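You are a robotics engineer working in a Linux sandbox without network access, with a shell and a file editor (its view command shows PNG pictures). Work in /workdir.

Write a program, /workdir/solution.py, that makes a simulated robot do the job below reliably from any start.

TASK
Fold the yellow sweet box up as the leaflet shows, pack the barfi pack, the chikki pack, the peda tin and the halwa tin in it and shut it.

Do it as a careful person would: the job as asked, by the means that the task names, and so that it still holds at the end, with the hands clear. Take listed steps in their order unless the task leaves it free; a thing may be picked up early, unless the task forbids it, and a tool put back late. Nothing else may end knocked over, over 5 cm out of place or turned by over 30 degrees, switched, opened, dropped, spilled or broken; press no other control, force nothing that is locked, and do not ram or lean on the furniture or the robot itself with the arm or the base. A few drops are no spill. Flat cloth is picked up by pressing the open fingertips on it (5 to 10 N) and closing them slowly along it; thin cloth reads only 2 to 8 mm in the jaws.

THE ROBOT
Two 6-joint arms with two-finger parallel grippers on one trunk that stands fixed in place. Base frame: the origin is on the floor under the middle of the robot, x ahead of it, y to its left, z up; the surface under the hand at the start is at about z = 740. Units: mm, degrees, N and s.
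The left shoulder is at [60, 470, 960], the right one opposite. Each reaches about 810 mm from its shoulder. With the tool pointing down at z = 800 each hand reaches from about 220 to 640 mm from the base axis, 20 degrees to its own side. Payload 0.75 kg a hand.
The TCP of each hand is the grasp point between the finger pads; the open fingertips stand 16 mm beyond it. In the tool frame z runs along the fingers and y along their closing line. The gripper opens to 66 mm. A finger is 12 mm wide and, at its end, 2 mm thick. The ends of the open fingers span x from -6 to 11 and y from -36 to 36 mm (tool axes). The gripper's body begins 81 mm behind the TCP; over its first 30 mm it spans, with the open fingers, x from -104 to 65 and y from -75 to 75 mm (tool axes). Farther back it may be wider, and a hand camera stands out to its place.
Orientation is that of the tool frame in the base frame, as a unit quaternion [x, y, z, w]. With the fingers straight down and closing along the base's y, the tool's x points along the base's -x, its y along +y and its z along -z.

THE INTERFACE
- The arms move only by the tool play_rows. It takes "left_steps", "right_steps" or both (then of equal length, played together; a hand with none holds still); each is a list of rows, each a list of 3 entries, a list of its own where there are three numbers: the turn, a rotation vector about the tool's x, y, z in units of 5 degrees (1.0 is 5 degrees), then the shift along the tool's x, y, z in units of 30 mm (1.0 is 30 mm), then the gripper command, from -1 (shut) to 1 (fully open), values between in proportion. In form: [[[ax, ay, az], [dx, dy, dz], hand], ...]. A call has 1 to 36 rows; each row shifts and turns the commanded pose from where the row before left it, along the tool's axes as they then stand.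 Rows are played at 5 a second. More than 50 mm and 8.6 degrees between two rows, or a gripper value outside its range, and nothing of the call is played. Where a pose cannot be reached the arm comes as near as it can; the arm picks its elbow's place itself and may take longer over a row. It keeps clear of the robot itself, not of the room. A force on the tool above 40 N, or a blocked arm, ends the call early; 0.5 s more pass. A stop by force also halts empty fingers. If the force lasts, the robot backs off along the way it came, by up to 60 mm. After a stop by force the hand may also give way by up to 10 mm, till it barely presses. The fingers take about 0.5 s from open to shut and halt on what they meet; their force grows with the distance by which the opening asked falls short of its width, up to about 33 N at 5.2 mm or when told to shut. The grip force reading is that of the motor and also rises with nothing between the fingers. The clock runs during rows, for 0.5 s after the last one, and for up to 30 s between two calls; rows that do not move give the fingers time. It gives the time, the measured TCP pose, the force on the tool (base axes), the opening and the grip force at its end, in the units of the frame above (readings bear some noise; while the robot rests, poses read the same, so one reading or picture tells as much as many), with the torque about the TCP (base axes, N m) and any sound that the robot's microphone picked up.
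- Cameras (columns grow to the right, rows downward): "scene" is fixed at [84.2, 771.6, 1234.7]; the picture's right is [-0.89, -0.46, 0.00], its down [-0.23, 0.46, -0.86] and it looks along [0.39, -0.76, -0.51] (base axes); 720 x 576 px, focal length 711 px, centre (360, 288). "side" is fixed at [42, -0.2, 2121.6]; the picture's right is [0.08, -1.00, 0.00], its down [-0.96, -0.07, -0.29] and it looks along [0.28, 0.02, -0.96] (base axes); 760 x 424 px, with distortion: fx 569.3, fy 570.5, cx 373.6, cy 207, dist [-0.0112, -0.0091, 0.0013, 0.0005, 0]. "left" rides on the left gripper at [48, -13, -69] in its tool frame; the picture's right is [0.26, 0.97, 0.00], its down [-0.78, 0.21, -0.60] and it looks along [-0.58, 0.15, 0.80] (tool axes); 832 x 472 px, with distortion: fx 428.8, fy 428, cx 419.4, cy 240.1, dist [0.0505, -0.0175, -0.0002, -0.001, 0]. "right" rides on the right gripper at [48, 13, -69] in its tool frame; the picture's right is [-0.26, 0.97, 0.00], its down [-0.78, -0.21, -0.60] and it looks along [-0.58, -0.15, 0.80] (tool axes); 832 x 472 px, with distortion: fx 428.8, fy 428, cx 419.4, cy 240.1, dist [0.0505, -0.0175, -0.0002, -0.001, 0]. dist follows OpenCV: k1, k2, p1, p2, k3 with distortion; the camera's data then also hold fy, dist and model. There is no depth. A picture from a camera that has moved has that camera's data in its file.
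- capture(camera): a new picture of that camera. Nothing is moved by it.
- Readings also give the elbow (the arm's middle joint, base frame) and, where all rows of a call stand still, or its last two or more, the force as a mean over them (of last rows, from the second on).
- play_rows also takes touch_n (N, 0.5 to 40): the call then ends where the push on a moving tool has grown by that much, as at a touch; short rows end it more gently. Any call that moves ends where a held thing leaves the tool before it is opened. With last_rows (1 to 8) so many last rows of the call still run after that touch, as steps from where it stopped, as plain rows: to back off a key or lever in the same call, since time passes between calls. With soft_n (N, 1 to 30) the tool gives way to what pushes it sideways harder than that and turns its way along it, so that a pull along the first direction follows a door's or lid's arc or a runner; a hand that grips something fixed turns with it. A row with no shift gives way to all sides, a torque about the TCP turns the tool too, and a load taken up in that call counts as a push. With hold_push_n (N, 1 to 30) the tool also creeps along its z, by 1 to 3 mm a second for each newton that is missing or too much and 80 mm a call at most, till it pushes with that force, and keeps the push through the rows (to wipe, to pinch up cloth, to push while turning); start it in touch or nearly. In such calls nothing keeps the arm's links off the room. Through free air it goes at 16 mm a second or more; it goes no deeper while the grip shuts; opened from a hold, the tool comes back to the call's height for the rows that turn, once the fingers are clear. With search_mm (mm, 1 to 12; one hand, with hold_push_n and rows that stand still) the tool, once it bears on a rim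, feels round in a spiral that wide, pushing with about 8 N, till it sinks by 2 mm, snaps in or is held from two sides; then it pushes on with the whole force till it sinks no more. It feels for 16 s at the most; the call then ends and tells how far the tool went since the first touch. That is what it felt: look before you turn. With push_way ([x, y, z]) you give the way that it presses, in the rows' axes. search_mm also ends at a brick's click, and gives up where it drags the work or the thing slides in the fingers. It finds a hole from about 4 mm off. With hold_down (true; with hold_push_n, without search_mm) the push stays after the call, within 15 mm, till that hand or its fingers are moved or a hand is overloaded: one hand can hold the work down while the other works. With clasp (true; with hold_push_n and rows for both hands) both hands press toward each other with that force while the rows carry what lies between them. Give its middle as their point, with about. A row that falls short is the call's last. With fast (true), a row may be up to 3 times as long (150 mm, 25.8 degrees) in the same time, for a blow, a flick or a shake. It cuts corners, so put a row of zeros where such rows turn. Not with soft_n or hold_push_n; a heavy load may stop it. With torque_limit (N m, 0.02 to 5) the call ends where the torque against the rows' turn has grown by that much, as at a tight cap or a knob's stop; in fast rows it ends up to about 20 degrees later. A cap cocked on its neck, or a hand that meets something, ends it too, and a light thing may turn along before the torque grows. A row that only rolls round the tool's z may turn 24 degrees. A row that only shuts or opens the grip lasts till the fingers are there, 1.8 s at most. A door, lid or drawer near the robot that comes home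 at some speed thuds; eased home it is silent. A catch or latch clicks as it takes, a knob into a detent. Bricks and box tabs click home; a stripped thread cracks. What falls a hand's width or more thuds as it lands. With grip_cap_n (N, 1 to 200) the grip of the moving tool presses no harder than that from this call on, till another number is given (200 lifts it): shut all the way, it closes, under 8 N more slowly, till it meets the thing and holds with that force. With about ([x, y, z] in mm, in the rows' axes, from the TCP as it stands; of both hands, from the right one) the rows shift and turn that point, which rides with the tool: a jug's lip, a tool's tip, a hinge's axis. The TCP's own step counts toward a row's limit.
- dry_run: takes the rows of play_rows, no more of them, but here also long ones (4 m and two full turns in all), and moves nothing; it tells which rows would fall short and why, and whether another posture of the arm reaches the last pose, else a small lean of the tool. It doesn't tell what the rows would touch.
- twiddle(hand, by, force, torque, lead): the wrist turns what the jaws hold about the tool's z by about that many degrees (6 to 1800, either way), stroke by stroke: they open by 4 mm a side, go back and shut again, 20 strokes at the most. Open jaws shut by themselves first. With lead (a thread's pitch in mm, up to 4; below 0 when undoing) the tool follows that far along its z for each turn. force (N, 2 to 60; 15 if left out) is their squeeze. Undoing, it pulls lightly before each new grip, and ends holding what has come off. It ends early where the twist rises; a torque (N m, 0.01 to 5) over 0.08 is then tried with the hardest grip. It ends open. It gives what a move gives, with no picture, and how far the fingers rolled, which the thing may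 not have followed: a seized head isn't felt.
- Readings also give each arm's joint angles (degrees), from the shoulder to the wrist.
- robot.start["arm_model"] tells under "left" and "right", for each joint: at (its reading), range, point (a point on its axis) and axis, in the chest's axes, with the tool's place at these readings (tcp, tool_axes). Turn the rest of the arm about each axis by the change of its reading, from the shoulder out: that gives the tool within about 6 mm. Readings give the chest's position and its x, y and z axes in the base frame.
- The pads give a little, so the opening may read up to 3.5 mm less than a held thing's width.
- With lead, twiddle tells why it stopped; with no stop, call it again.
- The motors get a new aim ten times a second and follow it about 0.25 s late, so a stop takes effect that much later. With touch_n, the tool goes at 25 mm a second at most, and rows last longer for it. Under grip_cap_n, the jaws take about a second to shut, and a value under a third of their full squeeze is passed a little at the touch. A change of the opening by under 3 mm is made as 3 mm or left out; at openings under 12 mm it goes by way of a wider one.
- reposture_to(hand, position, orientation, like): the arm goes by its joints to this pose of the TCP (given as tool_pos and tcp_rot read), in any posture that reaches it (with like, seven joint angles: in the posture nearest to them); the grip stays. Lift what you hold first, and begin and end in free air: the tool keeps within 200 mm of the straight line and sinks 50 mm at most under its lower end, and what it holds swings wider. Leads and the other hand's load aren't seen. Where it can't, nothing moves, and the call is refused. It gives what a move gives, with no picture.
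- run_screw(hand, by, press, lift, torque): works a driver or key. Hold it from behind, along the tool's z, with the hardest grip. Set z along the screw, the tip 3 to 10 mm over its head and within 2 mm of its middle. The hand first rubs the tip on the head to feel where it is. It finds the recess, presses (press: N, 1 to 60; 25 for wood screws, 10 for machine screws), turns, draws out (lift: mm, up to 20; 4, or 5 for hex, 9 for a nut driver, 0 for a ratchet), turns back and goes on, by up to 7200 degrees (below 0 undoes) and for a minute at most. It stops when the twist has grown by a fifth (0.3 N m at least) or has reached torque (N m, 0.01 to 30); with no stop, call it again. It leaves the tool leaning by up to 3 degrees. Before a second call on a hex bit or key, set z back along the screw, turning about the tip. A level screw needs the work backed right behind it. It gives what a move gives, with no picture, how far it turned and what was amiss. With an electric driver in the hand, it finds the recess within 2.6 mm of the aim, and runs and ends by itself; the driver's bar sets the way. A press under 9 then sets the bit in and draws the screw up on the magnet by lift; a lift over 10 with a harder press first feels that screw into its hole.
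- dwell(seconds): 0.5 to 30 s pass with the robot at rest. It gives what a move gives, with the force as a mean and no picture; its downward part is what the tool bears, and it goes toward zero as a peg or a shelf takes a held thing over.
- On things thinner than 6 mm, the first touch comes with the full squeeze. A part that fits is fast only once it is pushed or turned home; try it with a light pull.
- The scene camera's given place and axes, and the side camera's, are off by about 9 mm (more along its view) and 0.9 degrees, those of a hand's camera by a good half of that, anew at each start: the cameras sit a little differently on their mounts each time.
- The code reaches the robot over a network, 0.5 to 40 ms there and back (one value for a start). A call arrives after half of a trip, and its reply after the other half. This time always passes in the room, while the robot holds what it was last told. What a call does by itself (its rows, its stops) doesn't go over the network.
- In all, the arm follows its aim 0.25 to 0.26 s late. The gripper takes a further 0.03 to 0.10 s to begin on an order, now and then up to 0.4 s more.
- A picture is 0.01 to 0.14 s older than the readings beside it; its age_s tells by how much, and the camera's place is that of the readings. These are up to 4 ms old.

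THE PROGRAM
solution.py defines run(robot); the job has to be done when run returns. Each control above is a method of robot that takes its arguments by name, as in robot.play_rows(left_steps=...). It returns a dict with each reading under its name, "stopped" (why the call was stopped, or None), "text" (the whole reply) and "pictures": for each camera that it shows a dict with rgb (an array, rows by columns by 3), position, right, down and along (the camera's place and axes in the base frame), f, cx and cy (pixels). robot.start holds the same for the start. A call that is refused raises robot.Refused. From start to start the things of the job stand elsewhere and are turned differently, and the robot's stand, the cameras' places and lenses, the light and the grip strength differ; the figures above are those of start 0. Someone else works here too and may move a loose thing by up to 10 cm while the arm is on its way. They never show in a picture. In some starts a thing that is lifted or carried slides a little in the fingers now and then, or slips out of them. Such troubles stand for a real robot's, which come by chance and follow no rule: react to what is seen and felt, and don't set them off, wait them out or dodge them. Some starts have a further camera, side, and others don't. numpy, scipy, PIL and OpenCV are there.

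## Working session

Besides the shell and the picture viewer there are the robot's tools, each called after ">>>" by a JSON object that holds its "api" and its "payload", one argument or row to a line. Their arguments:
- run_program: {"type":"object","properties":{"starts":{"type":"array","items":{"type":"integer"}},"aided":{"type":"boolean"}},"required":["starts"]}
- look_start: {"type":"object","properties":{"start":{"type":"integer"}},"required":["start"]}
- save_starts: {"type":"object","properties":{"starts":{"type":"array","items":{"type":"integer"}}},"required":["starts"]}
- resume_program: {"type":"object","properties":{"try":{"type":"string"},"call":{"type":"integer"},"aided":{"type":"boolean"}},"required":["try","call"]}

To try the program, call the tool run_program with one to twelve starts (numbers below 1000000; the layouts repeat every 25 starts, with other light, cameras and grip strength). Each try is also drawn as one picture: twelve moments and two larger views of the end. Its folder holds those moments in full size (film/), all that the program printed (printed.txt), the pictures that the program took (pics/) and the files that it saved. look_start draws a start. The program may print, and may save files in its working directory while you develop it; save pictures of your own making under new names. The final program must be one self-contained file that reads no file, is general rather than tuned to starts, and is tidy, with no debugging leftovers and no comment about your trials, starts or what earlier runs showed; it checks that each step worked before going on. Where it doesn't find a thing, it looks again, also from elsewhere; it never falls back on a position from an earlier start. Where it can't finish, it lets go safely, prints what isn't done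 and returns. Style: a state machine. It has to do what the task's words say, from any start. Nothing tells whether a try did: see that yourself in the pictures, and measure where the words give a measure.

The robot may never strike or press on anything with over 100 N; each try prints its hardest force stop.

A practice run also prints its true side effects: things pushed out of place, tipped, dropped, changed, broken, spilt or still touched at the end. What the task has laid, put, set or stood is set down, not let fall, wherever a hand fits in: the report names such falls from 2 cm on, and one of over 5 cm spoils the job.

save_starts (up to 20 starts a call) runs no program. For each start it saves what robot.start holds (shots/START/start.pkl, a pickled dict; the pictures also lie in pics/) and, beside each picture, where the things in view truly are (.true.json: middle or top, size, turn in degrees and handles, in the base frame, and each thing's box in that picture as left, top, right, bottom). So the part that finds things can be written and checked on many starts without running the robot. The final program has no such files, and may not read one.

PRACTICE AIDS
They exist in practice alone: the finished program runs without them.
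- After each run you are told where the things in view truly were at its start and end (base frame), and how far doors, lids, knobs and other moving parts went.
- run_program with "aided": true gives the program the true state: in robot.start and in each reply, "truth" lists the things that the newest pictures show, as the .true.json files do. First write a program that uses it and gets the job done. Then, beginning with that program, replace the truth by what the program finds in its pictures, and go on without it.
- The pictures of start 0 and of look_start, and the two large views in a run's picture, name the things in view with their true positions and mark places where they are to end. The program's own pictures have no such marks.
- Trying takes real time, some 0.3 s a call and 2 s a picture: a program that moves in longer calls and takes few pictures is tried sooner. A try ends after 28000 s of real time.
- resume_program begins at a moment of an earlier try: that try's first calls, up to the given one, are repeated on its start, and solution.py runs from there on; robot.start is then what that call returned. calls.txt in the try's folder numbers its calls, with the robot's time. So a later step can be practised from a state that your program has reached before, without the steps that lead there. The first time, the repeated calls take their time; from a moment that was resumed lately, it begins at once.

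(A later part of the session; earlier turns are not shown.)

```bash
cd /workdir && wc -l src/*.py && cat dev/mk.sh && ls runs | tail -20
```

```text
   71 src/a_geom.py
  174 src/b_arm.py
  192 src/c_rig.py
   74 src/d_box.py
  255 src/e_vision.py
  101 src/f_eyes.py
  364 src/g_hands.py
  119 src/h_porter.py
  387 src/i_job.py
 1737 total
#!/bin/sh
# mk.sh "python lines to append"  -> dev build
cd /workdir && (cat src/*.py dev/x4.py; printf '%s\n' "$1") > solution.py && python3 -m py_compile solution.py
f=$(grep -o "^RESUME='[^']*'" solution.py | cut -d"'" -f2); [ -z "$f" ] || [ -f "$f" ] || { echo "MISSING $f"; ls $(dirname $f) | grep '^st' | tr '\n' ' '; }
083_start2
083_start7
084_start13
084_start3
084_start5
084_start6
084_start8
085_start3
086_start8
087_start8
088_start8
089_start8
090_start8
091_start8
092_start10
092_start11
092_start12
092_start14
092_start17
092_start9
```

```bash
cd /workdir && cat src/i_job.py
```

```text
# ---------------------------------------------------------------- the job

MIDDLE = np.array([400.0, 0.0, TABLE])
FOR_WALLS, FOR_LID, FOR_PACKING = (397, -30), (400, -60), (370, 15)     # where the box is worked on: x, and y towards the lid
SIDES = {"near": -1, "far": 1}
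BERTHS = ((35, -16, 0), (-36, -17, 0), (30, 37, 90), (-30, 37, 90))     # x, y and heading of each sweet in the box


class Job:
    """The states of the job. Each one does one thing, looks at what came of it and returns the state to go on with."""

    def __init__(self, robot):
        self.rig = Rig(robot)
        self.eyes = Eyes(self.rig)
        self.sweets = list_sweets()
        self.hands = self.porter = None
        self.state = self.find_blank
        self.tries, self.doubts, self.fold_to, self.locked = Counter(), {}, {}, ()

    def work(self):
        stopped = False
        while self.state:
            try:
                if stopped:
                    self.recover()
                    stopped = False
                self.state = self.state()
            except Stopped:
                stopped = True

    def attempt(self, what, limit):
        """Counts a try, and returns how many went before it."""
        self.tries[what] += 1
        if self.tries[what] > limit:
            raise Trouble("could not " + what)
        return self.tries[what] - 1

    def recover(self):
        self.attempt("move the arms freely", 40)
        self.let_go()
        if self.porter:
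            self.look()

    def let_go(self):
        for sweet in self.sweets:
            if sweet.held_by:
                self.porter.set_down(sweet)
        if self.hands:
            self.hands.let_go(HANDS)

    def stand_aside(self, hands):
        self.rig.rise(hands, 190)
        self.rig.travel({hand: Spot((380, -370 * SIGN[hand], TABLE + 230), DOWN, 66) for hand in hands})

    # ------------------------------------------------------------ looking

    def expect(self, name, angle, doubt):
        """Notes what the next move should make of a crease, and returns its angle so far."""
        before, self.hands.angles[name], self.doubts[name] = self.hands.angles[name], angle, doubt
        return before

    def look(self):
        """Looks at the box from both ends and from the side, and finds its place and the angles of its creases."""
        hands, eyes = self.hands, self.eyes
        lengthwise = hands.frame.local(hands.surface())[:, 1]
        targets = {hands.front: min(lengthwise.min() + 130, 20), hands.back: max(lengthwise.max() - 130, -20)}
        hands.part()
        self.rig.travel({hand: eyes.spot(hand, hands.frame.place((0, y, 20)), -90 * SIGN[hand], 38, 340) for hand, y in targets.items()})
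        fit = self.fit([eyes.take(name) for name in (*HANDS, "scene")])
        if fit.agreement < 0.6:
            self.attempt("make out the box", 6)
            self.stand_aside(HANDS)
            fit = max(fit, self.fit([eyes.take(name) for name in (*HANDS, "scene")]), key=lambda fit: fit.agreement)
        hands.frame, hands.angles = fit.box()
        hands.angles.update({name: 88.0 for name in EARS if hands.angles[name] > 55})      # folded in, they hardly show
        self.doubts = {name: 40.0 for name in EARS if hands.angles[PANELS[name][0]] > 45}

    def fit(self, views):
        """The box as the views show it: as expected, else pushed out of place, else folded otherwise."""
        best = None
        for frame_doubt, least in (((8, 8, 4), 2.0), ((45, 45, 15), 2.0), ((20, 20, 8), 20.0)):
            fit = Fit(views, best.box()[0] if best else self.hands.frame, self.hands.angles, frame_doubt,
                      {name: self.doubts.get(name, least) for name in CREASES if name not in self.locked})
            fit.search()
            fit.refine()
            if not best or fit.agreement > best.agreement + 0.04:
                best = fit
            if best.agreement > 0.88:
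                break
        return best

    def in_box(self, place):
        return bool(np.all(np.abs(self.hands.frame.local(np.r_[place, 0])[:2]) < (68, 56))) and self.hands.angles["front"] > 60

    def peer(self, sweet, place, distance):
        """What a hand's camera finds of the sweet when it looks at that place."""
        hand, inside = hand_for(sweet.place if sweet.place is not None and abs(place[1]) < 130 else place), self.in_box(place)
        target = np.r_[place, TABLE + 12]
        away = shoulder(hand) - target
        bearing = np.degrees(np.arctan2(away[1], away[0]))
        sights = [(bearing + turn, slope, distance + more) for slope in ((12, 20) if inside else (35, 20, 50))
                  for more in (0, 60) for turn in (0, 30, -30, 60, -60, 90, -90, 120, -120)]
        sight = self.rig.choose(hand, lambda sight: [self.eyes.spot(hand, target, *sight)], sights,
                                [self.porter.obstacles(None), self.rig.aimed(other(hand)).points()])
        self.hands.approach(hand, self.eyes.spot(hand, target, *sight))
        return sweet.finds(self.eyes.take(hand), CARD * inside)

    def likely_places(self, sweet):
        if sweet.place is not None:
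            yield sweet.place, 200
        self.stand_aside(HANDS)
        for miss, pose in sweet.finds(self.eyes.take("scene"))[:2]:
            if miss < 12:
                yield pose[:2], 200
        yield self.hands.frame.origin[:2], 260
        for y, x in itertools.product((380, -380, 150, -150), (340, 560)):
            yield np.array([x, y], float), 330

    def locate(self, sweet):
        """Finds the sweet from close by: where it was, else where the fixed camera shows it, else anywhere on the table."""
        for place, distance in self.likely_places(sweet):
            for _ in range(3):
                finds = self.peer(sweet, place, distance)
                if not finds or finds[0][0] > 9:
                    break
                miss, pose = finds[0]
                if miss < (6 if self.in_box(place) else 3) and np.linalg.norm(pose[:2] - place) < 30:
                    sweet.place, sweet.yaw, sweet.viewed, sweet.packed = pose[:2], pose[2], True, self.in_box(pose[:2])
                    return
                place, distance = pose[:2], 200
        raise Trouble("could not find the " + sweet.name)

    # ------------------------------------------------------------ keeping the place of work in order

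    def station(self, place):
        return Frame(place[0], place[1] * self.hands.frame.lid_side, 0.0, self.hands.frame.lid_side)

    def in_the_way(self, sweet, place):
        """Whether a sweet at that place would be met by the box, or by the fingers that work along its edges."""
        hands, walls = self.hands, self.station(FOR_WALLS)
        zones = [(surface(self.station(FOR_PACKING), {"front": 90, "top": 90, "inner": 90}), 22)]
        if hands.angles["front"] < 60:
            zones += [(surface(walls, {}), 38)] + [(surface(hands.frame.towards(walls, part), {}), 4) for part in np.linspace(0.1, 0.9, 9)]
        return any(np.linalg.norm(points[:, :2] - place, axis=1).min() < sweet.radius + margin for points, margin in zones)

    def put_by(self, sweet):
        """Takes the sweet to a free place beside the work that is easy to reach."""
        side = np.sign(sweet.place[1])
        places = [np.array([x, side * y]) for x in range(350, 560, 25) for y in range(290, 420, 20)]
        places = [place for place in places if not self.in_the_way(sweet, place) and not self.in_the_way(sweet, place - (0, 10 * side))
                  and all(np.linalg.norm(place - each.place) > 100 for each in self.sweets if each is not sweet)]
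        places.sort(key=lambda place: np.linalg.norm(place - sweet.place))
        leans = [(0, 0)] + [(along, across) for lean in (8, 16, 24, 32) for along in (lean, -lean) for across in (0, 6, -6)]
        plan = self.porter.plan(sweet, [(place, None) for place in places[:1]], leans, 0.0)
        if plan:
            self.porter.carry(sweet, plan)
        else:
            self.porter.draw_in(sweet)

    def settled(self, station):
        """True if the box stands at that station with no sweet in its way; else does one thing about it."""
        hands, goal = self.hands, self.station(station)
        for sweet in self.sweets:
            if not sweet.packed and self.in_the_way(sweet, sweet.place) and self.tries["clear the " + sweet.name] < 4:
                self.attempt("clear the " + sweet.name, 4)
                self.locate(sweet)
                if self.in_the_way(sweet, sweet.place):
                    self.put_by(sweet)
                    self.locate(sweet)
                self.look()
                return False
        move, slack = (hands.slide, (10, 10, 4)) if hands.angles["front"] > 80 else (hands.drag, (12, 20, 6))
        leniency = 1 + self.tries["bring the box to its place of work"] / 12
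        if np.all(np.abs([*(hands.frame.origin - goal.origin)[:2], hands.frame.yaw]) < leniency * np.array(slack)):
            return True
        self.attempt("bring the box to its place of work", 20)
        move(goal)
        hands.frame = goal
        self.look()
        return False

    def prised(self, hand, names, point, out, length, held_at):
        """True if these creases stand open enough for a finger to get behind the flap; else prises it up."""
        if sum(self.hands.angles[name] for name in names) > 12:
            return True
        tilts = (1.3, 1.3, 0.5, 2.1)
        tilt = tilts[self.attempt("prise up the " + names[0], 9) % len(tilts)]
        for name in names:
            self.expect(name, 24 / len(names), 12)
        self.hands.hold(other(hand), 0, held_at, (40, 34, 28))
        self.hands.prise(hand, Crease(self.hands.frame, point, out, length), tilt)
        self.look()
        return False

    def inner_wall_prised(self):
        return self.hands.angles["front"] > 12 or self.prised(self.hands.front, ["inner", "top"], (0, -125.5), (0, -1), 51.5, 100)

    def fold(self, hand, name, crease, rest, first_to, *how):
        """Folds a flap over so that it comes to rest at about the angle 'rest'; further than before, if it fell short."""
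        self.attempt("fold the " + name, 5)
        angle = self.expect(name, rest, 30)
        to = min(self.fold_to[name] + 1.3 * (rest - angle), 172) if name in self.fold_to and angle > rest - 20 else first_to
        self.fold_to[name] = to
        self.hands.fold(hand, crease, angle, to, *how)

    # ------------------------------------------------------------ states

    def find_blank(self):
        self.attempt("find the flat box", 4)
        self.stand_aside(HANDS)
        views, fits = [self.eyes.take("scene", (0.01, 0.01))], []
        if self.tries["find the flat box"] > 2:
            self.rig.travel({hand: self.eyes.spot(hand, MIDDLE, -90 * SIGN[hand], 38, 420) for hand in HANDS})
            views = [self.eyes.take(hand, (8, 3)) for hand in HANDS]
        for lid_side in (1, -1):
            guesses = [Fit(views, Frame(*MIDDLE[:2], yaw, lid_side), {}, (70, 70, 25), {}) for yaw in (-60, 0, 60)]
            fits.append(min(guesses, key=Fit.search).refine())
        best = max(fits, key=lambda fit: fit.agreement)
        if best.agreement < 0.65:
            return self.find_blank
        self.hands = Hands(self.rig, best.box()[0])
        return self.calibrate

    def calibrate(self):
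        """Pictures of the flat blank from many sides tell how far the arms and cameras are off their readings."""
        rig, eyes, frame, sightings = self.rig, self.eyes, self.hands.frame, []
        for hand in HANDS:
            for spot in eyes.survey(hand, frame, 14):
                rig.travel({hand: spot})
                seen = sighting(eyes.take(hand, (15, 4)), frame)
                if seen:
                    sightings.append((hand, rig.arms[hand].q, *seen))
            self.stand_aside([hand])
        view = eyes.take("scene", (0.01, 0.01))
        check = Fit([view], frame, {}, (40, 40, 15), {})
        check.search()
        moved = np.linalg.norm(check.refine().box()[0].origin - frame.origin) > 4 and self.tries["find the flat box"] < 3
        if moved or min(sum(seen[0] == hand for seen in sightings) for hand in HANDS) < 8:
            return self.find_blank
        self.hands.frame = eyes.calibrate(sightings, frame, view)
        return self.find_sweets

    def find_sweets(self):
        view = self.eyes.take("scene")
        self.porter = Porter(self.hands, self.eyes, self.sweets, find_leaflet(view))
        for sweet in self.sweets:
            sweet.place = next((pose[:2] for miss, pose in sweet.finds(view) if miss < 12), None)
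        return self.view_sweets

    def view_sweets(self):
        for sweet in self.sweets:
            if not sweet.viewed:
                self.locate(sweet)
        self.look()
        return self.fold_sides

    def fold_sides(self):
        hands = self.hands
        if not (self.settled(FOR_WALLS) and self.inner_wall_prised()
                and all(self.prised(hands.front, [name + " side"], (81.6 * side, -45), (side, 0), 51, 58) for name, side in SIDES.items())):
            return self.fold_sides
        low = {name + " side": side for name, side in SIDES.items() if hands.angles[name + " side"] < 86}
        if not low:
            return self.fold_ears
        hands.hold(hands.back, 0, 45)
        for name, side in low.items():
            self.fold(hands.front, name, Crease(hands.frame, (81.6 * side, -25), (side, 0), 51), 91, 157, (-10, -15, -20, -25), 8, 9)
        self.look()
        return self.fold_sides

    def fold_ears(self):
        for side, end in (("far", "front"), ("near", "front"), ("near", "back"), ("far", "back")):
            name = "%s %s ear" % (side, end)
            if self.hands.angles[name] < 55:
                if self.settled(FOR_WALLS):
                    self.attempt("fold the " + name, 4)
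                    self.expect(name, 88, 40)
                    self.hands.fold_ear(SIDES[side], 1 if end == "back" else -1)
                    self.look()
                return self.fold_ears
        return self.roll_front

    def roll_front(self):
        hands = self.hands
        if hands.angles["front"] > 84 and (self.rig.clicks or self.tries["lock the front wall"] > 3):
            self.locked = ("front", "top", "inner", "near front ear", "far front ear")
            hands.angles.update(dict.fromkeys(self.locked, 90.0))
            return self.fold_wings
        if min(hands.angles[name + " side"] for name in SIDES) < 75 or min(hands.angles[name] for name in EARS) < 55:
            return self.fold_sides
        if self.settled(FOR_WALLS) and self.inner_wall_prised():
            self.attempt("lock the front wall", 7)
            self.rig.clicks = 0
            try:
                hands.roll()
                hands.seat()
            finally:
                for name, sprung in (("front", 52), ("top", 25), ("inner", 80)):
                    self.expect(name, 90 if self.rig.clicks else sprung, 30)
            self.look()
        return self.roll_front

    def fold_wings(self):
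        hands = self.hands
        wings = {name + " wing": side for name, side in SIDES.items()}
        low = [name for name in wings if hands.angles[name] < 90.5 - 1.5 * self.tries["fold the " + name]]
        high = [name for name in wings if hands.angles[name] > 100 and self.tries["ease the " + name] < 3]
        if not low and not high and hands.angles["flap"] > 48:
            return self.raise_lid
        if (self.settled(FOR_LID) and all(self.prised(hands.back, [name], (77.1 * wings[name], 204), (wings[name], 0), 42.5, 100) for name in low)
                and self.prised(hands.back, ["flap"], (0, 255.6), (0, 1), 42.2, 40)):
            hands.hold(hands.front, 0, 140, (28, 22, 34))
            for name in low + high:
                crease = Crease(hands.frame, (77.1 * wings[name], 208), (wings[name], 0), 42.5)
                if name in low:
                    self.fold(hands.back, name, crease, 96, 156, (10, 15, 20, 25), 8, 5)
                self.expect(name, 95, 20)
                hands.ease(hands.back, crease, 95 if name in low else 90 - 8 * self.attempt("ease the " + name, 3))
            if hands.angles["flap"] <= 48:
                self.fold(hands.back, "flap", Crease(hands.frame, (0, 255.6), (0, 1), 42.2), 58, 112, (0, -8, 8, -16, 16), 3, 4)
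            self.look()
        return self.fold_wings

    def raise_lid(self):
        if self.hands.angles["back"] > 18:
            return self.pack
        if self.settled(FOR_PACKING):
            self.attempt("raise the lid", 4)
            try:
                self.hands.raise_lid()
            finally:
                self.expect("back", 30, 15)
                self.expect("lid", 2, 6)
            self.look()
        return self.raise_lid

    def pack(self):
        for sweet, (x, y, turn) in zip(self.sweets, BERTHS):
            if not sweet.packed:
                self.locate(sweet)
                if not sweet.packed:
                    self.attempt("pack the " + sweet.name, 7)
                    frame = self.hands.frame
                    plan = self.porter.plan(sweet, [(frame.place((x, y, 0))[:2], frame.yaw + turn)],
                                            [(along, 0) for along in (0, -8, 8, -16, 16, -24, 24)], CARD)
                    self.stand_aside([other(hand_for(sweet.place))])
                    if plan:
                        self.porter.carry(sweet, plan)
                    else:
                        self.put_by(sweet)
                    self.look()
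                return self.pack
        return self.shut

    def shut(self):
        angles = self.hands.angles
        if angles["back"] > 84 and angles["back"] + angles["lid"] > 176:
            self.stand_aside(HANDS)
            return None
        if self.settled(FOR_PACKING):
            self.attempt("shut the lid", 4)
            try:
                self.hands.shut()
            finally:
                for name in ("back", "lid", "flap"):
                    self.expect(name, 90, 30)
            self.rig.wait(5)
            self.look()
        return self.shut


def run(robot):
    job = Job(robot)
    try:
        job.work()
    except (Trouble, robot.Refused) as trouble:
        print("Stopped in the step '%s': %s." % (job.state.__name__.replace("_", " "), trouble))
        print("Not packed: %s. The box is not shut." % (", ".join(sweet.name for sweet in job.sweets if not sweet.packed) or "nothing"))
        try:
            job.let_go()
            job.stand_aside(HANDS)
        except (Stopped, robot.Refused):
            print("The hands could not be taken clear.")
    else:
        print("The box is folded, packed and shut.")
```

```bash
cd /workdir && cat src/g_hands.py
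```

```text
# ---------------------------------------------------------------- handwork

class Crease:
    """A crease that lies on the table, and the hand's spots for turning the flap beyond it."""

    def __init__(self, frame, point, out, length):
        self.frame, self.length = frame, length
        self.point, self.out = np.array([*point, 0.0]), np.array([*out, 0.0])
        self.slant, self.facing = 0, 0

    def poses(self, slants):
        """Slants along the crease, with either facing that closes the fingers across it."""
        return [(slant, facing) for slant in slants for facing in ((270, 90) if self.out[0] else (180, 0))]

    def posed(self, pose):
        self.slant, self.facing = pose
        return self

    def tool(self, lean):
        frame = self.frame
        slant = (0, self.slant) if self.out[0] else (self.slant, 0)
        return rot(frame.axes @ np.cross(UP, self.out) * frame.lid_side * lean) @ frame.tool(*slant, self.facing)

    def along(self, angle):
        return cos(angle) * self.out + sin(angle) * UP

    def pinch(self, turn, span, opening, height, force=0.0, inwards=0.0):
        """The inner fingertip on the card short of the crease, the outer one 'span' from it, turned up about it."""
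        inner = self.point - (62 - self.length) * self.out + height * UP
        return Spot(self.frame.place(inner + span / 2 * self.along(turn)), self.tool(-turn), opening,
                    self.frame.axes @ (-force * UP - inwards * self.out))

    def behind(self, angle, radius, lean, opening=66.0, press=0.0, drive=0.0, deeper=0.0):
        """The outer fingertip behind the flap at that angle, pressing towards the crease and driving it on."""
        frame, tool = self.frame, self.tool(lean)
        radial, normal = self.along(angle), self.along(angle + 90)
        finger = frame.place(self.point + 1.5 * UP + radius * radial - 1.5 * normal) + deeper * tool[:, 2]
        across = tool[:, 1] * np.sign(tool[:, 1] @ frame.axes @ self.out)
        return Spot(finger - opening / 2 * across, tool, opening, frame.axes @ (drive * normal - press * radial))

    def before(self, angle, gap, height):
        """The inner fingertip at that height, and that far short of the edge of the flap standing at that angle."""
        return Spot(self.frame.place(self.point + (self.length * cos(angle) - gap + 25) * self.out + height * UP), self.tool(0), 50)


class Hands:
    """What the two hands do to the box. 'front' is the hand on the front wall's side, 'back' the other."""

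    def __init__(self, rig, frame):
        self.rig, self.frame, self.angles = rig, frame, dict.fromkeys(CREASES, 0.0)
        self.front, self.back = ("right", "left") if frame.lid_side > 0 else ("left", "right")

    def end(self, hand):
        return 1 if hand == self.back else -1

    def surface(self):
        return surface(self.frame, self.angles)

    def headroom(self):
        """The height at which the fingertips pass over the box."""
        return max(85.0, self.surface()[:, 2].max() - TABLE + 30)

    def approach(self, hand, spot):
        """Over the box to above the spot, and down to it."""
        rig, height = self.rig, self.headroom()
        rig.rise([hand], height)
        rig.travel({hand: spot.but(UP * max(0.0, TABLE + height - spot.tip[2]), push=(0, 0, 0))})
        if spot.tip[2] < TABLE + height:
            rig.go(hand, spot, free=True)

    def let_go(self, hands):
        """From wherever the hands have stopped: stop pushing, open the fingers and draw back along them."""
        spots = {hand: self.rig.actual(hand) for hand in hands}
        paths = {}
        for hand, spot in spots.items():
            wide = min(66.0, spot.opening + (45 if spot.opening > 2 else 0))
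            if spot.tip[2] < TABLE + self.headroom():
                paths[hand] = [spot, spot.but(4 * UP, wide), spot.but(8 * UP, wide), spot.but(45 * UP - 25 * spot.tool[:, 2], wide)]
        if paths:
            self.rig.move(paths, 12, grip_cap_n=200)

    def part(self):
        """Take the hands up over the box, and apart if they are close."""
        rig = self.rig
        rig.rise(HANDS, self.headroom() + 15)
        if rig.aimed("left").distance(rig.aimed("right").points()) < 40:
            rig.move({hand: [rig.aimed(hand).but((0, -70 * SIGN[hand], 0))] for hand in HANDS})

    def hold(self, hand, x, y, leans=(28, 34, 22, 40)):
        """Press the card down on the table with the shut fingers, leaning out of the other hand's way."""
        rig, end = self.rig, self.end(hand)
        poses = [(0, end * lean, facing) for lean in leans for facing in (180 + 90 * end, 180 - 90 * end)]
        pose = rig.choose(hand, lambda pose: [self.frame.spot((x, y, z), pose) for z in (3, 85)], poses, [])
        self.approach(hand, self.frame.spot((x, y, 13), pose))
        rig.go(hand, self.frame.spot((x, y, 3), pose), self.frame.spot((x, y, 3), pose, push=(0, 0, -17)), step=5)

    def drag(self, goal):
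        """Slide the blank to the goal with the fingertips of both hands."""
        rig, start = self.rig, self.frame
        holds = {self.back: ((0, 190), (0, 12, 90)), self.front: ((0, -20), (0, -15, 270))}

        def spot(frame, hand, height, push=(0, 0, 0)):
            return frame.spot((*holds[hand][0], height), holds[hand][1]).but(push=push)

        rig.rise(HANDS, self.headroom())
        rig.travel({hand: spot(start, hand, self.headroom()) for hand in HANDS})
        rig.move({hand: [spot(start, hand, 13)] for hand in HANDS}, free=True)
        rig.move({hand: [spot(start, hand, 3), spot(start, hand, 3, -10 * UP)] for hand in HANDS}, 5)
        paths = {}
        for hand in HANDS:
            height = rig.actual(hand).tip[2] - TABLE
            way = spot(goal, hand, 0).tip - spot(start, hand, 0).tip
            push = 8 * way / max(np.linalg.norm(way), 3.0) - 10 * UP
            paths[hand] = [spot(start.towards(goal, part), hand, height, push) for part in (0, 0.25, 0.5, 0.75, 1)]
        rig.move(paths, 8)
        rig.move({hand: [rig.actual(hand).but(UP * z, opening=0) for z in (0, 15, 85)] for hand in HANDS}, 15)

    def slide(self, goal):
        """Take the box by its finished front wall and slide it to the goal."""
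        rig, hand, start = self.rig, self.front, self.frame

        def spot(frame, pose, z, opening):
            return frame.spot((0, -68.2, z), pose, opening)

        pose = rig.choose(hand, lambda pose: [spot(frame, pose, z, 40) for frame in (start, goal) for z in (32, 85)],
                          [(lean, 0, facing) for lean in (0, -10, -20) for facing in (180, 0)])
        self.approach(hand, spot(start, pose, 32, 40))
        rig.go(hand, spot(start, pose, 32, 0), spot(start, pose, 32, 0), grip_cap_n=12)
        rig.go(hand, spot(goal, pose, 32, 0), step=10)
        rig.go(hand, spot(goal, pose, 32, 40), spot(goal, pose, 32, 40), spot(goal, pose, 85, 40), grip_cap_n=200)

    def prise(self, hand, crease, tilt):
        """Raise a flat flap: with one fingertip on the card, catch the flap's edge with the other and turn the hand."""
        rig, arm, length = self.rig, self.rig.arms[hand], crease.length
        inside, top, force = 62 - length, 45.0, 17.0
        crease.posed(rig.choose(hand, lambda pose: [crease.posed(pose).pinch(turn, 66, 66, 3) for turn in (-6, 8, 20, 32, top)],
                                crease.poses((0, -5, 5, -10, 10, -15, 15, -20, 20))))
        self.approach(hand, crease.pinch(-tilt, 66, 66, 14))
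        rig.go(hand, crease.pinch(-tilt, 66, 66, 3), crease.pinch(-tilt, 66, 66, 3, force), step=5)
        height = rig.actual(hand).tip[2] - TABLE + 1.5
        rig.go(hand, crease.pinch(-tilt, 66, length + 4, height, force, 4), grip_cap_n=10)
        inside = np.clip(arm.width + 2 - length, 5, inside)
        steps, q = [], arm.aim
        for turn in (-1, 2, 6, 10, 16, 22, 29, 36, 43):
            span = inside * cos(turn) + np.sqrt(length ** 2 - (inside * sin(turn)) ** 2)
            spot = crease.pinch(turn, span, length + (4 if turn < 0 else -4), height, force, np.interp(turn, (10, 36), (4, 0)))
            q = arm.joints_for(spot.tip, spot.tool, q)
            steps.append((q, spot.opening, spot.push))
        rig.play({hand: steps})
        rig.go(hand, crease.pinch(turn, 66, 66, height, 6), crease.pinch(turn, 66, 66, height + 2),
               crease.pinch(turn, 66, 66, height + 12), crease.pinch(turn / 2, 66, 66, height + 35),
               crease.pinch(0, 66, 66, height + 70), grip_cap_n=200)

    def push_up(self, hand, crease, angle, slants, radius):
        """Get a finger behind a flap that stands at that angle, and push it upright."""
        rig, length = self.rig, crease.length
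        depth = min(length * sin(angle) - 1, 22)
        crease.posed(rig.choose(hand, lambda pose: [crease.posed(pose).behind(min(angle, 45), length + 8, 8, deeper=depth),
                                                    crease.behind(90, radius, 5, 40), crease.behind(135, radius, 15, 40)],
                                crease.poses(slants)))
        if angle > 45:
            self.approach(hand, crease.behind(angle - 14, length, 8, deeper=14))
            rig.go(hand, crease.behind(max(70, angle), radius, 5, 50, drive=2), step=8)
            return
        self.approach(hand, crease.behind(angle, length + 9, 8, deeper=depth - 7))
        rig.go(hand, crease.behind(angle, length + 8, 8, deeper=depth).but(push=-2 * UP), step=8)
        rig.go(hand, crease.behind(angle, length, 8, press=6, deeper=depth),
               crease.behind(angle + 10, length, 8, press=6, drive=2, deeper=depth),
               crease.behind(max(40, angle + 12), length, 8, press=6, drive=4, deeper=depth + 2),
               crease.behind(max(55, angle + 14), length, 8, press=3, drive=4, deeper=depth + 4),
               crease.behind(max(70, angle + 16), radius, 5, 50, drive=4), step=8)

    def fold(self, hand, crease, angle, to, slants, seconds, drive):
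        """Push a flap over to the angle 'to' and keep it there, so that the crease sets."""
        rig, radius = self.rig, crease.length - 14
        self.push_up(hand, crease, angle, slants, radius)
        rig.go(hand, *[crease.behind(a, radius, 5 if a < 130 else 15, 40 if a < 140 else 20, drive=4 if a < 130 else drive)
                       for a in (*np.arange(95, to, 20), to)], step=8)
        rig.wait(seconds)
        away = crease.behind(0.45 * to, radius + 8, 8, 48)
        rig.go(hand, *[crease.behind(a, radius + 2, 12, 30) for a in np.arange(to - 25, 100, -25)],
               crease.behind(0.5 * to + 10, radius + 4, 8, 48), away, away.but(45 * UP), step=12)

    def ease(self, hand, crease, angle):
        """With the inner finger, push an upright flap back out to that angle if it leans in further."""
        poses = [(crease.slant, crease.facing)] * bool(crease.slant) + crease.poses((10, 15, 20, 25))
        crease.posed(self.rig.choose(hand, lambda pose: [crease.posed(pose).before(angle, 22, 85), crease.before(angle, 0, 26)], poses))
        self.approach(hand, crease.before(angle, 22, 26))
        self.rig.go(hand, *[crease.before(angle, 0, 26)] * 3, crease.before(angle, 18, 26), crease.before(angle, 18, 60), step=6)

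    def brace(self, hand, side):
        """Take a side by its faces and keep the box down, the side leaning out a little; returns the spot for setting it upright."""
        rig, end = self.rig, self.end(hand)

        def spot(pose, x, z, opening, force=0):
            return self.frame.spot((side * x, end * (12 + 0.5 * z), z), pose, opening, (0, 0, -force))

        poses = [(side * 9, end * lean, facing) for lean in (28, 34, 40, 46, 22) for facing in (180 + 90 * end, 180 - 90 * end)]
        pose = rig.choose(hand, lambda pose: [spot(pose, 93, 85, 56), spot(pose, 88, 26, 56)], poses, [])
        self.approach(hand, spot(pose, 93, 70, 56))
        rig.go(hand, spot(pose, 86, 26, 56), spot(pose, 83, 26, 0), spot(pose, 83, 26, 0), spot(pose, 86, 26, 0, 12), step=12)
        return spot((-side * 4, *pose[1:]), 80, 26, 0, 4)

    def fold_ear(self, side, end):
        """Brace the side, sweep its ear round and pinch it flat against the side."""
        rig = self.rig
        hand = self.back if end > 0 else self.front

        def spot(pose, x, y, opening, z=26):
            return self.frame.spot((side * (x + opening / 2), end * y, z), pose, opening)

        upright = self.brace(other(hand), side)
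        poses = [(lean_x, end * lean_y, facing) for lean_y in (10, 16, 22, 28, 34) for lean_x in (0, -side * 8) for facing in (270, 90)]
        pose = rig.choose(hand, lambda pose: [spot(pose, 132, 74, 0), spot(pose, 108, 108, 0), spot(pose, 42, 60, 64),
                                              spot(pose, 77, 36, 12)], poses)
        self.approach(hand, spot(pose, 132, 74, 0))
        rig.go(hand, spot(pose, 122, 91, 0), spot(pose, 105, 102, 0), spot(pose, 80, 107, 24), spot(pose, 58, 100, 48), spot(pose, 44, 82, 62),
               spot(pose, 42, 60, 64), spot(pose, 46, 38, 58), spot(pose, 66, 36, 32), spot(pose, 77, 36, 12), step=8)
        rig.go(hand, spot(pose, 52, 42, 56), spot(pose, 44, 50, 64), spot(pose, 44, 50, 64, 80), spot(pose, 10, 100, 64, 95), step=12)
        rig.go(other(hand), upright)
        rig.wait(3)
        upright = upright.but(push=(0, 0, 0))
        rig.go(other(hand), upright, upright.but(opening=50), upright.but(-70 * upright.tool[:, 2], 50))

    def roll(self):
        """With one finger, push the front wall up and the inner wall over the ears; then pinch both walls together."""
        rig, hand = self.rig, self.front
        way = [(-190, 4, 36, 0, 0, -2), (-176, 3, 36, 0, 4, -1), (-163, 26, 36, 0, 3.5, 1), (-140, 55, 40, 20, 4, 0),
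               (-118, 64, 44, 46, 4, -2), (-97, 72, 47, 58, 3.5, -2), (-77, 76, 48, 60, 3, -2), (-62, 73, 48, 48, 4, -2),
               (-50, 66, 46, 34, 5, -2), (-48, 57, 32, 29, 5, -4), (-48, 48, 16, 26, 5, -7), (-48, 38, 2, 26, 4, -7),
               (-50, 30, 0, 34, 0, -5), (-50, 22, 0, 34, 0, -3), (-56, 19, 0, 22, 0, -1), (-62, 18, 0, 12, 0, 0)]       # the inner fingertip's y and z, the lean, the opening, the push along y and z

        def path(slant):
            return [self.frame.spot((28, y - opening / 2 * cos(lean), z - opening / 2 * sin(lean)), (slant, -lean, 180), opening, (0, *push))
                    for y, z, lean, opening, *push in way]

        self.hold(self.back, 0, 50, (34, 28))
        spots = path(rig.choose(hand, path, (6, 0, 12)))
        self.approach(hand, spots[0].but(8 * UP, push=(0, 0, 0)))
        rig.go(hand, *spots[:-2], step=7)
        rig.go(hand, *spots[-2:], spots[-1].but(opening=0), step=7, grip_cap_n=9)
        if not 5 < rig.arms[hand].width < 30:
            raise Stopped("the fingers do not hold the two walls")

    def seat(self):
        """While the front hand pinches the wall, press on its top with the other till the tabs click."""
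        rig, frame, hand, arm, grip = self.rig, self.frame, self.back, self.rig.arms[self.front], self.rig.actual(self.front)

        def pinch(force):
            """The outer finger stays where it is, as the walls close up."""
            return grip.but(frame.axes @ (0, (arm.width - grip.opening) / 2, 0), 0, -force * UP)

        def spot(pose, z, force=0, aside=0):
            return frame.spot((-58, y + aside, z), pose, 0, (0, 0, -force))

        y = -69
        poses = [(-lean_x, lean_y, facing) for lean_x in (15, 22, 28) for lean_y in (15, 25, 32) for facing in (270, 90, 225, 45)]
        pose = rig.choose(hand, lambda pose: [spot(pose, 55), spot(pose, 85)], poses)
        rig.go(self.front, pinch(8))
        rig.rise([hand], 75)
        rig.travel({hand: spot(pose, 78, aside=50)})
        y = frame.local(rig.actual(self.front).tip)[1] - arm.width / 2 + 3
        for most in (30, 30, 33):
            rig.go(hand, spot(pose, 72), free=True)
            rig.go(hand, spot(pose, 58), spot(pose, 57, 3), step=5)
            for force in (12, 20, *range(24, most + 1, 3)):
                rig.go(hand, spot(pose, 56, force), step=6)
                rig.wait(1)
                _, slid, height = frame.local(rig.actual(hand).tip)
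                if rig.clicks < 2 and height > 47:
                    rig.go(self.front, pinch(force - 6 if arm.width < 11 else 8))
                if rig.clicks > 1 or height <= 47:
                    break
            rig.go(hand, spot(pose, 58, aside=slid - y), spot(pose, 76, aside=slid - y))
            if rig.clicks:
                break
            if height <= 47:        # the finger has slipped off the wall
                y -= 5 * np.sign(slid - y)
            else:                   # the tabs stand beside their slots: pinch afresh
                rig.go(self.front, pinch(0), pinch(0).but(opening=arm.width + 5), pinch(0).but(opening=arm.width + 5))
                rig.go(self.front, pinch(0), pinch(0), pinch(8), grip_cap_n=7)
        rig.move({hand: [spot(pose, 90, aside=80)], self.front: [pinch(0)]})
        rig.go(self.front, pinch(0).but(opening=60), pinch(0).but(70 * UP, 60), grip_cap_n=200)

    def raise_lid(self):
        """Hold the base down, take the lid by its near wing and stand it upright with the back wall."""
        rig, frame, hand, wing = self.rig, self.frame, self.back, self.angles["near wing"]
        crease, start = Crease(frame, (-77.1, 185), (-1, 0), 42.5), self.angles["back"]

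        def spot(pose, back, opening):
            turn, shift = folded({"back": back})["lid"]
            return Spot(frame.place(turn @ (crease.point + 1.5 * UP + 17 * crease.along(wing)) + shift),
                        frame.axes @ turn @ frame.axes.T @ crease.posed(pose).tool(90 - wing), opening)

        self.hold(self.front, 25, -15, (28, 22))
        pose = rig.choose(hand, lambda pose: [spot(pose, back, 0) for back in (0, 20, 40, 60, 85)], [(48, 90), (48, 270)])
        first, last = spot(pose, start, 36), spot(pose, 85, 40)
        self.approach(hand, first.but(-55 * first.tool[:, 2]))
        rig.go(hand, first, first.but(opening=0), first.but(opening=0), step=10, grip_cap_n=12)
        rig.go(hand, *[spot(pose, back, 0) for back in np.linspace(start, 85, 7)[1:]], step=10)
        rig.wait(6)
        away = Spot(last.tip + 50 * UP, spot(pose, 55, 40).tool, 40)
        rig.go(hand, last, last, away, Spot(away.tip + frame.axes @ (0, 130, 0), spot(pose, 20, 40).tool, 40), grip_cap_n=200)

    def shut(self):
        """The back hand brings the lid over; the front hand steadies the box, tucks the flap in and presses the lid flush."""
        rig, frame, front, back = self.rig, self.frame, self.front, self.back
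        wall, lid, flap = (self.angles[name] for name in ("back", "lid", "flap"))

        def on_lid(wall, lid, radius):
            turn, shift = folded({"back": wall, "lid": lid})["lid"]
            return turn @ (0, 122.6 + radius, 0) + shift, turn[:, 1], turn[:, 2]

        def behind(pose, wall, lid, radius, press, drive, lean=35, opening=66):
            """The foremost finger behind the lid; with a radius beyond its end, hooked that far over it."""
            point, along, inwards = on_lid(wall, lid, min(radius, 134.5))
            over = max(radius - 134.5, 0)
            tip = point - over * np.array([0, sin(lean), cos(lean)]) + (opening / 2 + 2 + 0.45 * over) * np.array([0, cos(lean), -sin(lean)])
            return frame.spot(tip, (pose[0], lean, pose[1]), opening, press * along + drive * inwards)

        def astride(pose, lid, down=3, forward=2, radius=45):
            """One finger on the lid, the other behind the back wall."""
            top, rear = on_lid(90, lid, radius)[0], np.array([0, 73.1, 36])
            lean = np.degrees(np.arctan2(top[2] - rear[2], rear[1] - top[1]))
            return frame.spot((top + rear) / 2, (pose[0], lean, pose[1]), np.linalg.norm(top - rear), (0, -forward, -down))

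        def past_edge(flap, drive=0, off=0):
            """The finger's side against the flap's edge, so that it doesn't push the lid down."""
            turn, shift = folded({"back": 90, "lid": 63, "flap": flap})["flap"]
            return frame.spot(turn @ (0, 297.8, 0) + shift - (0, 1 + off, 10), (0, -28, 180), 0, (0, drive, 0))

        def on_wall(y, z, force=0, lean=48, opening=0):
            return frame.spot((0, y, z), (0, -lean, 180), opening, (0, 0, -force))

        def path(pose):
            """A lid that is creased already would fold further instead of raising the wall, unless pushed near its crease."""
            if lid < 20:
                way = [(wall + 10, lid + 3, 159.5, -1.5, 1), (max(62, wall + 12), max(6, lid + 4), 149.5, -1, 1.5),
                       (86, max(10, lid + 5), 110, 0, 1.5), (90, 25, 85, 0, 2), (90, 40, 56, 0, 2.5, 42), (90, 48, 48, 0, 3, 46)]
                return [behind(pose, *stage) for stage in [(wall, lid, 159.5, -1, 0)] + way]
            upright = max(wall, 92 - lid)
            way = [(wall, lid, 150, 0, 0), (upright, lid, 134, 0, 0), (upright, lid, 14, 0, 0, 35, 40),
                   ((upright + 90) / 2, lid, 12, 1, 3, 40, 34), (90, max(lid, 45), 12, 0, 4, 50, 30)]
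            return [behind(pose, *stage) for stage in way] + [astride(pose, 55, 1, 3, 18)]

        self.approach(front, on_wall(-125, 66))
        rig.go(front, on_wall(-66, 62), free=True)
        rig.go(front, on_wall(-61, 55), on_wall(-61, 54.5, 10), step=5)
        pose = rig.choose(back, lambda pose: path(pose) + [astride(pose, 63), astride(pose, 90)],
                          [(lean, facing) for lean in (0, 10, 20, -10) for facing in (180, 0)])
        self.approach(back, path(pose)[0].but(frame.axes @ (0, 14, 0), push=(0, 0, 0)))
        rig.go(back, *path(pose), step=7)
        rig.go(front, on_wall(-66, 60), on_wall(-115, 66), past_edge(flap, 0, 30))
        rig.go(back, astride(pose, 63), step=6)
        rig.go(front, past_edge(flap), *[past_edge(angle, 2) for angle in np.linspace(flap, 105, 5)[1:]], step=5)
        rig.move({back: [astride(pose, 71, 6), astride(pose, 80, 7)], front: [on_wall(-51, 59, 0, 30), on_wall(-56, 59, 0, 34)]}, 3)
        rig.go(front, on_wall(-80, 63, 0, 34), on_wall(-100, 105, 0, 30), on_wall(-62, 100, 0, 3, 18))
        rig.move({back: [astride(pose, 84, 6)], front: [on_wall(-61, 68, 0, 3, 18)]}, 4)
        rig.move({back: [astride(pose, 88, 4)], front: [on_wall(-60, 54, 14, 3, 18)]}, 3)
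        rig.wait(8)
        rig.go(back, astride(pose, 88, 0, 0), astride(pose, 88, 0, 0).but(frame.axes @ (0, 8, 25), 66), step=4)
        rig.go(front, on_wall(-60, 56, 0, 3, 18), on_wall(-75, 90, 0, 3, 18), step=6)
```

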